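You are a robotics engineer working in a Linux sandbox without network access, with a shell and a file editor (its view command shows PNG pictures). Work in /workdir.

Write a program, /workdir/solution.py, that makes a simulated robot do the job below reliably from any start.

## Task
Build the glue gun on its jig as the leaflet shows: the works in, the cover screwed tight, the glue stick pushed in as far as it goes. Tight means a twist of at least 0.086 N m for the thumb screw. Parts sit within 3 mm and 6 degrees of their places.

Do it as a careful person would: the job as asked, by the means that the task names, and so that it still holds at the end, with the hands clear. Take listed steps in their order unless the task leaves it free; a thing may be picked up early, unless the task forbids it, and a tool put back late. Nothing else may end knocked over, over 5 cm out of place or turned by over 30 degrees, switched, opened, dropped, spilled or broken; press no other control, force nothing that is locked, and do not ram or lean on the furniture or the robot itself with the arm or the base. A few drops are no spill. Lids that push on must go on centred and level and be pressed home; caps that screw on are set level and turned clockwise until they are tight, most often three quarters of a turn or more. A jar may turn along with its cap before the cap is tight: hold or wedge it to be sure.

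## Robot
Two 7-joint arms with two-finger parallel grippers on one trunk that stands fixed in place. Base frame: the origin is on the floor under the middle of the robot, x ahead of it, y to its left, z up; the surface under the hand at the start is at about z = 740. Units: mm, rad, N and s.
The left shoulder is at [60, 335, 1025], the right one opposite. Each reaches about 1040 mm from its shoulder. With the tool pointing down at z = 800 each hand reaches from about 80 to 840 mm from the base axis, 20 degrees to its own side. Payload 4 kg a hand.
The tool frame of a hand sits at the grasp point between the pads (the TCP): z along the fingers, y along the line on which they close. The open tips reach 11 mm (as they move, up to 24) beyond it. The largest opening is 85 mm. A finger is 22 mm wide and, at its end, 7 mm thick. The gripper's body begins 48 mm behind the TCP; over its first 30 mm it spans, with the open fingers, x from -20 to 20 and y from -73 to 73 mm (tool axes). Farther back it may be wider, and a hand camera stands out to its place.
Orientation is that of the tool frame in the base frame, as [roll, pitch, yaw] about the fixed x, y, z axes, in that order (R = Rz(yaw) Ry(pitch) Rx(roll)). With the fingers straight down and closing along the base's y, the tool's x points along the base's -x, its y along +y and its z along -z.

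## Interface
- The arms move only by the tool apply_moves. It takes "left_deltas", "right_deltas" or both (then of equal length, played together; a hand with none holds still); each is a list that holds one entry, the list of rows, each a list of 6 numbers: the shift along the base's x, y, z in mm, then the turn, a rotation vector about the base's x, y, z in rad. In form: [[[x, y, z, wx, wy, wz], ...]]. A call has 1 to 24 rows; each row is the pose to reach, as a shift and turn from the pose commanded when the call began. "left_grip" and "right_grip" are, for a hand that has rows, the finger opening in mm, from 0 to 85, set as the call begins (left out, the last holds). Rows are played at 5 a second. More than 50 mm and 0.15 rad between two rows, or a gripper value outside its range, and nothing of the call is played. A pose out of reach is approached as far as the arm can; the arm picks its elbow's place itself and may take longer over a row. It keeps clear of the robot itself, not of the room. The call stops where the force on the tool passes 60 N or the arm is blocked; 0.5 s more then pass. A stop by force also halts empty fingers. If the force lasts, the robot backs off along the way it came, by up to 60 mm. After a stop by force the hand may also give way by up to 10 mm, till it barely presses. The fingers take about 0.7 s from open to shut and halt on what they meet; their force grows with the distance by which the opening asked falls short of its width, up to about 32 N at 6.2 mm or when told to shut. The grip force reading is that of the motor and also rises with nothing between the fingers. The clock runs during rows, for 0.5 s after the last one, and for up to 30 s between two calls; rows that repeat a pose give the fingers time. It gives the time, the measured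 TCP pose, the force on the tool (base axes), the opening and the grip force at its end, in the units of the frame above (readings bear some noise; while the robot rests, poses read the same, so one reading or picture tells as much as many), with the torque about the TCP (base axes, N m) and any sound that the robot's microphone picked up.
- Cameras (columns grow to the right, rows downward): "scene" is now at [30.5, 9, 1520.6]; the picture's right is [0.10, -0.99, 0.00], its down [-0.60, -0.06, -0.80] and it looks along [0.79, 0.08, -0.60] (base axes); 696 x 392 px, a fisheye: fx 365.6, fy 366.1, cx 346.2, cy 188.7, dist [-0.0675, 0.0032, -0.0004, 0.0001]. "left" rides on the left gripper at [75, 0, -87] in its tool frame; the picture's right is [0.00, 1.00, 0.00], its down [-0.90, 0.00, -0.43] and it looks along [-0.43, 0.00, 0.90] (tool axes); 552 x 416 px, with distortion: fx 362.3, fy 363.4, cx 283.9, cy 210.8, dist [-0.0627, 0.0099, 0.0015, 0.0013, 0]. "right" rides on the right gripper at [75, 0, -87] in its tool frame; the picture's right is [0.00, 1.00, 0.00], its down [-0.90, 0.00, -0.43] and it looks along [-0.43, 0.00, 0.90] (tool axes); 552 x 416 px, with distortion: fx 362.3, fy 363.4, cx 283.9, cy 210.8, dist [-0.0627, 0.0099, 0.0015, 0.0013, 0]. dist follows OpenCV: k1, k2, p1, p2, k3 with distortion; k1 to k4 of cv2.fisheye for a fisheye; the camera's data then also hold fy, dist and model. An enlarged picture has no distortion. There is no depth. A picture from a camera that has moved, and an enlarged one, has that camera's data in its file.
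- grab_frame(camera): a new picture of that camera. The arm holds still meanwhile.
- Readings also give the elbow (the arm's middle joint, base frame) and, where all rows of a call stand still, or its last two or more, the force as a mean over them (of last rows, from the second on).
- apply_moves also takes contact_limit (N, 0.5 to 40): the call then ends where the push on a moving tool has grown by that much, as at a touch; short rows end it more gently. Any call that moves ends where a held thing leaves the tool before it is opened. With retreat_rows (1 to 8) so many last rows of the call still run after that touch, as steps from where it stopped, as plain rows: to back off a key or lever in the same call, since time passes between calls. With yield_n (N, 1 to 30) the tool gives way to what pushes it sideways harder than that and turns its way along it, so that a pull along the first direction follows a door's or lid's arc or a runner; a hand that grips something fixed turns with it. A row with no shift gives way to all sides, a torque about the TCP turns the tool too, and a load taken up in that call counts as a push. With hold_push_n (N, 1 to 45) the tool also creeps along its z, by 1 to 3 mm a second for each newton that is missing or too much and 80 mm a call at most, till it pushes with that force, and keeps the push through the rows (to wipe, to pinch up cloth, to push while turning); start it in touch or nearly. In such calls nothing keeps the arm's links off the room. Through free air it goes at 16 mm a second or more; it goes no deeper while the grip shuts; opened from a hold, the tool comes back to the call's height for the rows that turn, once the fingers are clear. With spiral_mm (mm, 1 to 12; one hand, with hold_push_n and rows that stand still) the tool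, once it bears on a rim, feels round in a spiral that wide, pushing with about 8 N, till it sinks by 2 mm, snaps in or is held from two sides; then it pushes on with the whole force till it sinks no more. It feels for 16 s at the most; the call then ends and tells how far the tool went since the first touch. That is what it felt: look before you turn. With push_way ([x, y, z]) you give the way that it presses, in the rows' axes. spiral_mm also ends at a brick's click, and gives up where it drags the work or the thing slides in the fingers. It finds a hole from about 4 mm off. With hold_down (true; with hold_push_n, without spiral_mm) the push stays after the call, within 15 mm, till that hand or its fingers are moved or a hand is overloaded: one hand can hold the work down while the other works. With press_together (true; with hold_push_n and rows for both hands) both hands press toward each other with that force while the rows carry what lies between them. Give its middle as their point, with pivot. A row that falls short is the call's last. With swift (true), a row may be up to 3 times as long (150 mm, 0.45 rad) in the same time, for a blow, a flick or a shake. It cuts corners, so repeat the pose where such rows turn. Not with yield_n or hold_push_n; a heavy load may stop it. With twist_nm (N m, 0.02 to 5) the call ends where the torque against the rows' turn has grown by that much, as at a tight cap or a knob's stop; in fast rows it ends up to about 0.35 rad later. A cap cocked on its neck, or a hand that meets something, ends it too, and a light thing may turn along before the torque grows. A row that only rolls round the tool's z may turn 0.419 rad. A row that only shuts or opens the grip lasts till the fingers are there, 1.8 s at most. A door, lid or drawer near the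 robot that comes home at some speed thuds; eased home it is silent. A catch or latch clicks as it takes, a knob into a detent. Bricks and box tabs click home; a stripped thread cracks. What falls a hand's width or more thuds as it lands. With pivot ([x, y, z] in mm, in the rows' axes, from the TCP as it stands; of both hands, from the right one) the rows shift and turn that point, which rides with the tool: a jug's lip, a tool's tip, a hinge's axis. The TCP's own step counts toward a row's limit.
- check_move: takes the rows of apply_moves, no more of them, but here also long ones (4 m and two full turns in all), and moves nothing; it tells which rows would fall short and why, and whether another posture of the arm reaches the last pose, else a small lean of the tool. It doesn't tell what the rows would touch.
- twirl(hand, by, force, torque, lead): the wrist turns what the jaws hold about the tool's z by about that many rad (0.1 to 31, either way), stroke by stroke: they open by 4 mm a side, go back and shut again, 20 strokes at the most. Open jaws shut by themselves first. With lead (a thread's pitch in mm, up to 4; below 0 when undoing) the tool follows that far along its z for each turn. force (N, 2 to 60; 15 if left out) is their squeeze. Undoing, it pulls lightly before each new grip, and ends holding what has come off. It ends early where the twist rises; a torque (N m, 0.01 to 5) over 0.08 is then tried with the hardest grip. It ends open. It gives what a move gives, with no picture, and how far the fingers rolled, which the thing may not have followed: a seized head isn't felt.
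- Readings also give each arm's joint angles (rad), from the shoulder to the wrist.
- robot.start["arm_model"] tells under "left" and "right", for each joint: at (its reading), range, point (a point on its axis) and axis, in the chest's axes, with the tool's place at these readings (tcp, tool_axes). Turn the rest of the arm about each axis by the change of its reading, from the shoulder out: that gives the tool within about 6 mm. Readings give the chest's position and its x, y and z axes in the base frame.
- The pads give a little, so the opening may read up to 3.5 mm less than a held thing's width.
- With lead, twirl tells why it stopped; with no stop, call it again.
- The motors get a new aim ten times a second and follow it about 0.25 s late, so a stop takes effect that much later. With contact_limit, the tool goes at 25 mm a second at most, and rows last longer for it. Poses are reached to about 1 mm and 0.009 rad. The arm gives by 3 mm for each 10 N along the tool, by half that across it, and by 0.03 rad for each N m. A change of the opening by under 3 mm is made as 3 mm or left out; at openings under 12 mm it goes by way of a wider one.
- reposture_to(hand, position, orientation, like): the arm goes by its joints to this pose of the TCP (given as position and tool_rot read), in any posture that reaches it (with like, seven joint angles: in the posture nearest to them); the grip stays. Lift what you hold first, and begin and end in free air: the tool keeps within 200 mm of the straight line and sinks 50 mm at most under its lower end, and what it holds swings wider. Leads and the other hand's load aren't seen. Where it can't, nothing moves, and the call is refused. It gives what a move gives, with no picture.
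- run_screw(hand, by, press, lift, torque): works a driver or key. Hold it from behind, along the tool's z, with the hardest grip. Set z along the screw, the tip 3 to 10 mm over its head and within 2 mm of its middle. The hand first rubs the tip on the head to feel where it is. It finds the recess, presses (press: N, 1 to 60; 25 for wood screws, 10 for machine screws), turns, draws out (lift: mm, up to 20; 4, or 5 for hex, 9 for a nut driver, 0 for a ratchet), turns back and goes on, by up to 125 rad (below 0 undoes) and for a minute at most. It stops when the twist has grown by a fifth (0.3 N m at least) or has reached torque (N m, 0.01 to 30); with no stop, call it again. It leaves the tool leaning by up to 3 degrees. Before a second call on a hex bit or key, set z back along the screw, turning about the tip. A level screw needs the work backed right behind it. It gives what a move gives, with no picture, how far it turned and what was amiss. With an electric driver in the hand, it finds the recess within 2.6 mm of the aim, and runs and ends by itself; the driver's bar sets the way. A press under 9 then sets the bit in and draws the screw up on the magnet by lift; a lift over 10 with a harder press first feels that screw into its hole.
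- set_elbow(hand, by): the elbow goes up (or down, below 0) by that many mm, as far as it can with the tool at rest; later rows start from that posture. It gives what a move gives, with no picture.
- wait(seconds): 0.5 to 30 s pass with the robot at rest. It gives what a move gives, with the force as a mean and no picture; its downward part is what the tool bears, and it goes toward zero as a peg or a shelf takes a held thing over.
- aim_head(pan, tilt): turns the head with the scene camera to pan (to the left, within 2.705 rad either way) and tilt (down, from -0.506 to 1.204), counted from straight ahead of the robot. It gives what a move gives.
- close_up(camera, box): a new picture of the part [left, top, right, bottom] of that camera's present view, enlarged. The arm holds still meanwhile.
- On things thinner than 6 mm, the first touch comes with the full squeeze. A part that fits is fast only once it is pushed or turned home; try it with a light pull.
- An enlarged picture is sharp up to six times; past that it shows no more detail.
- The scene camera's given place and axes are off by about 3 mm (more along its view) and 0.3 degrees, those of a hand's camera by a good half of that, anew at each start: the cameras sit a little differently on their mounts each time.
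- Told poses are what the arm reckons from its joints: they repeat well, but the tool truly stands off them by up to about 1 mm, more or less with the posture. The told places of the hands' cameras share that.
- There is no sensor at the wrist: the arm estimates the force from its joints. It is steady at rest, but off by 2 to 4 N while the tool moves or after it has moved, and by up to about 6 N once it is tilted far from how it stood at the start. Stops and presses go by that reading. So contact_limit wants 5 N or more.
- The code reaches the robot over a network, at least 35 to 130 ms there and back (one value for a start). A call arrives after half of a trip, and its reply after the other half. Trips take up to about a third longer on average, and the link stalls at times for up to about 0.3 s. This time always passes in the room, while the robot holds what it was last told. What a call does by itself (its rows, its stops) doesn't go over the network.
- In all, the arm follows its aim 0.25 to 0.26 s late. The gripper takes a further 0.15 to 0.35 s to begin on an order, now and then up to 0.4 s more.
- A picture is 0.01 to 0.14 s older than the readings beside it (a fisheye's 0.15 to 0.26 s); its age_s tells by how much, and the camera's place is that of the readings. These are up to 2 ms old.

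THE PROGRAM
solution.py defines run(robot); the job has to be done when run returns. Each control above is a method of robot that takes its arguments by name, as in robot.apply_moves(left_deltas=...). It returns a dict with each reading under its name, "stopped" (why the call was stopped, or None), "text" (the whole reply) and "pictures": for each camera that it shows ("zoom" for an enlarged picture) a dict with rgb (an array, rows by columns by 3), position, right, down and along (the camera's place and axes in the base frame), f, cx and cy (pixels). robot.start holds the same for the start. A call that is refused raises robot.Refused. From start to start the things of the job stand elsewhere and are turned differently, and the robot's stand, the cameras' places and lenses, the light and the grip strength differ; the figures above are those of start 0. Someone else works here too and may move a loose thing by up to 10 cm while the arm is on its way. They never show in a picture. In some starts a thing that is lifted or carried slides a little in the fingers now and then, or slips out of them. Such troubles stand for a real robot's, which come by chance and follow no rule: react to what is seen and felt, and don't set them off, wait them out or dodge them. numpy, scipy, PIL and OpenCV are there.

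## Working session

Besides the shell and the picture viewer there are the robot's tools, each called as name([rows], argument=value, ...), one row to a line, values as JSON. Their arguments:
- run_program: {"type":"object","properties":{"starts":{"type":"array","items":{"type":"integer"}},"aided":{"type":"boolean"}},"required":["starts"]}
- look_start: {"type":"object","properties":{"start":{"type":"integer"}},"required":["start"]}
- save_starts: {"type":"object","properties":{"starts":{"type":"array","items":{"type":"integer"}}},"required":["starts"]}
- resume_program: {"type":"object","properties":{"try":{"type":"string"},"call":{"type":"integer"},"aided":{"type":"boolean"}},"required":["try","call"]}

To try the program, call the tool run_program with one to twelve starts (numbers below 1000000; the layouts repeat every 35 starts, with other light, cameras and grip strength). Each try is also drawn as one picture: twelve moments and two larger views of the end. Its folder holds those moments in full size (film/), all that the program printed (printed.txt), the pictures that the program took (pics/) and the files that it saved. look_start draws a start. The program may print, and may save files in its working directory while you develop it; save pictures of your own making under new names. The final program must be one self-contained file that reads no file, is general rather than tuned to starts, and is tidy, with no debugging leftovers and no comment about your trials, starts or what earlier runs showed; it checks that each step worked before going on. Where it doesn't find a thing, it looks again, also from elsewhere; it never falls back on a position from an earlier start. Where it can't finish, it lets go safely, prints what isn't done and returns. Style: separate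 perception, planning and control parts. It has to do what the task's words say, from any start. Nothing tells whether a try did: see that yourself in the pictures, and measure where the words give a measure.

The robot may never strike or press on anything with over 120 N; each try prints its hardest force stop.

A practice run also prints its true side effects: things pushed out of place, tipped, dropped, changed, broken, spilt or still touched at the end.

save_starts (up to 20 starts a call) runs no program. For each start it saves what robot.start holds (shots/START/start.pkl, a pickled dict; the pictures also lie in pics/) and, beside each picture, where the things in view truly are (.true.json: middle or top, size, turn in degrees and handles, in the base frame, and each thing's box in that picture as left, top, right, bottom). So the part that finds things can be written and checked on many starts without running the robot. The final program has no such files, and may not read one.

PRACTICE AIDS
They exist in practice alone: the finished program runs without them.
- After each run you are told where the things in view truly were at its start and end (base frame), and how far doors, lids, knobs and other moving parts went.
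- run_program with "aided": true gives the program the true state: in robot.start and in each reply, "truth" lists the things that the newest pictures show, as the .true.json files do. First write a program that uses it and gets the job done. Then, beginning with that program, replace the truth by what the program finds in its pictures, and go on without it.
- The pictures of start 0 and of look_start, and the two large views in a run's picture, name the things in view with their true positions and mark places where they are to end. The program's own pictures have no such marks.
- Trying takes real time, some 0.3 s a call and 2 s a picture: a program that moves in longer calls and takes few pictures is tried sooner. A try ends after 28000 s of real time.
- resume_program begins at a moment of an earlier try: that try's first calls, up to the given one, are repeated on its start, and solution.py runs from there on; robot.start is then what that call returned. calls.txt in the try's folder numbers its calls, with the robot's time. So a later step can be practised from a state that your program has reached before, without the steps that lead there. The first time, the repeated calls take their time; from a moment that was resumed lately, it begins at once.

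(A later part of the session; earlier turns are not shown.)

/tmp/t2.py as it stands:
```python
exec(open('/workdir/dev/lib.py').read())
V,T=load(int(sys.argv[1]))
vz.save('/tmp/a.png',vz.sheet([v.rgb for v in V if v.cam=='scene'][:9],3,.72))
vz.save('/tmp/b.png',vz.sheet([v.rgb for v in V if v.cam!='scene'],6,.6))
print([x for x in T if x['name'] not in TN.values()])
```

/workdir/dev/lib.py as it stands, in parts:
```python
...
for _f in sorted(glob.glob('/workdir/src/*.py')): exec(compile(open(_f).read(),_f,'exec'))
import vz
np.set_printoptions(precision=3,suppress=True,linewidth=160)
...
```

View /tmp/a.png

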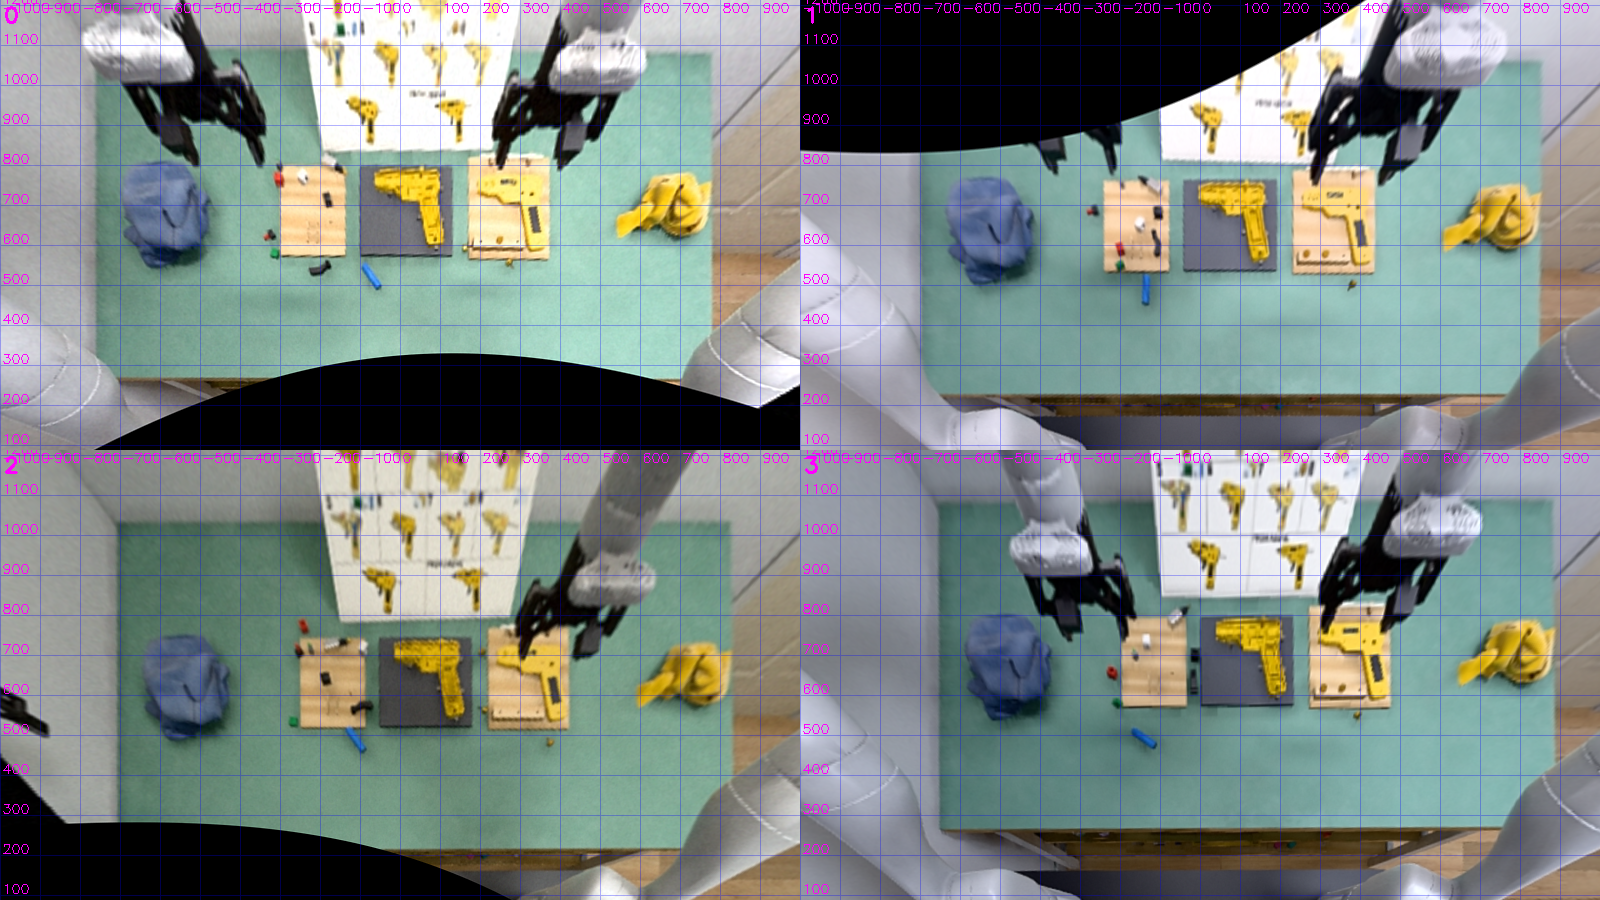

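View /tmp/b.png

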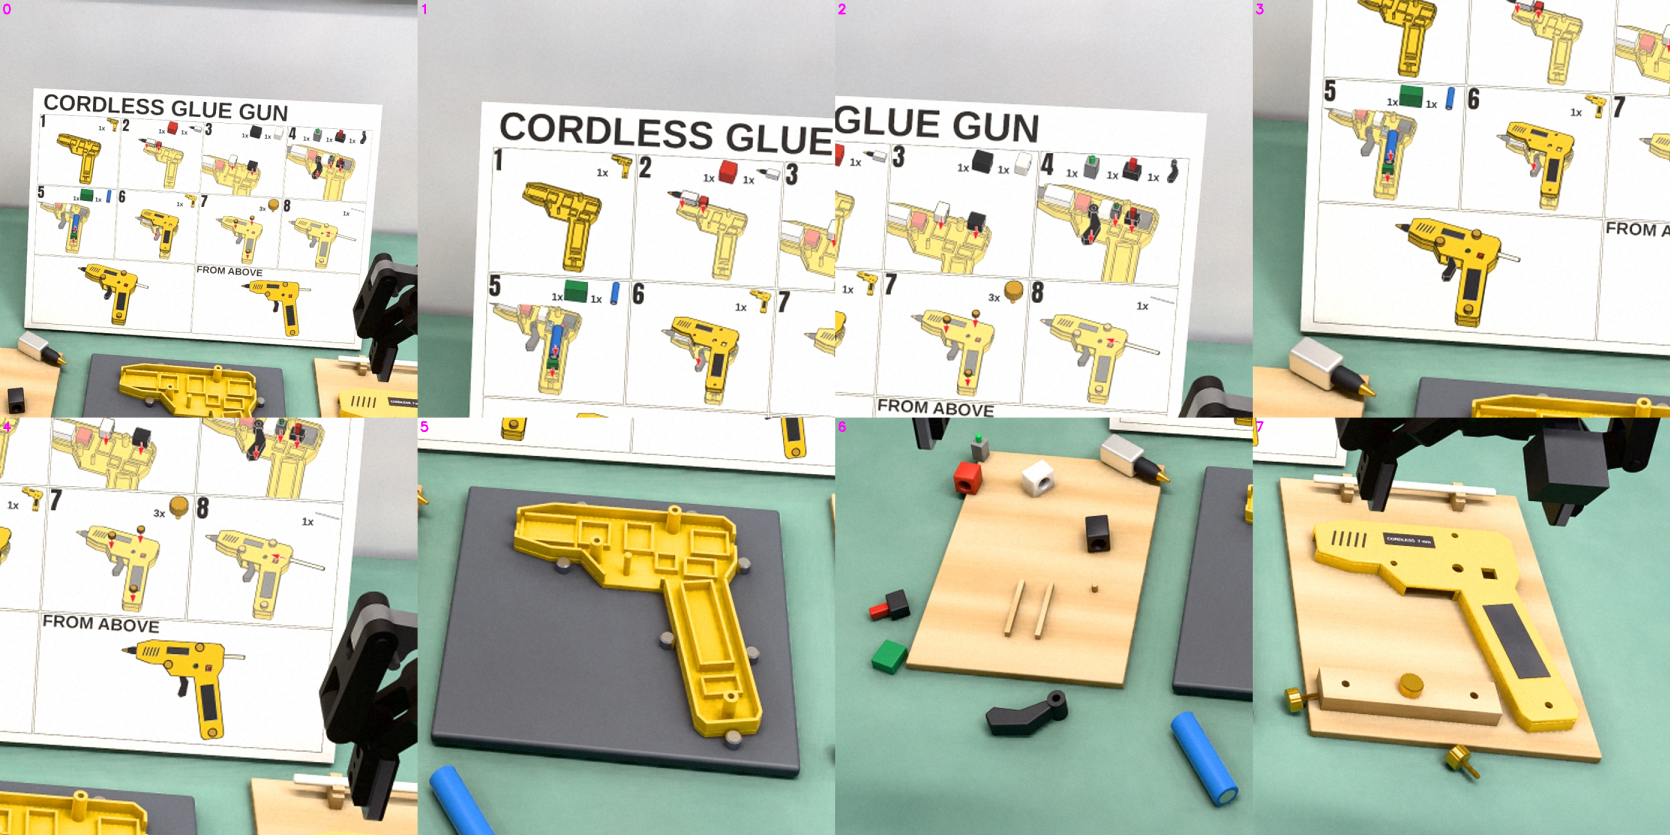

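```bash
cd /workdir && sed -i 's/^import vz$/sys.path.insert(0,"\/workdir\/dev"); import vz/' dev/lib.py && python /tmp/t2.py 19
```

```text
[{'name': 'left gun parts board', 'centre': [678.0, 110.0, 748.0], 'size': [160.0, 220.0, 16.0], 'yaw': -90.0, 'tilt': 0, 'foot_top_z': [740.0, 756.0]}, {'name': 'glue gun jig', 'centre': [678.0, -120.0, 750.0], 'size': [230.0, 220.0, 20.0], 'yaw': -90.0, 'tilt': 0, 'foot_top_z': [740.0, 760.0]}, {'name': 'denim shorts', 'centre': [647.0, 464.0, 773.0], 'corners': [[541.0, 519.0, 741.0], [573.0, 371.0, 774.0], [796.0, 427.0, 742.0], [771.0, 545.0, 743.0]], 'top_z': 855.0, 'own_corners': [[637.0, 419.0, 741.0], [767.0, 427.0, 741.0], [765.0, 532.0, 746.0], [617.0, 557.0, 742.0]], 'lies_open': 0.18, 'neck': [723.0, 484.0, 741.0]}, {'name': 'right gun parts board', 'centre': [688.0, -375.0, 752.0], 'size': [200.0, 250.0, 24.0], 'yaw': -90.0, 'tilt': 0, 'foot_top_z': [740.0, 764.0]}, {'name': 'glue gun leaflet', 'centre': [938.0, -120.0, 873.0], 'size': [420.0, 193.0, 265.0], 'yaw': -90.0, 'tilt': 0, 'foot_top_z': [740.0, 1005.0]}]
```

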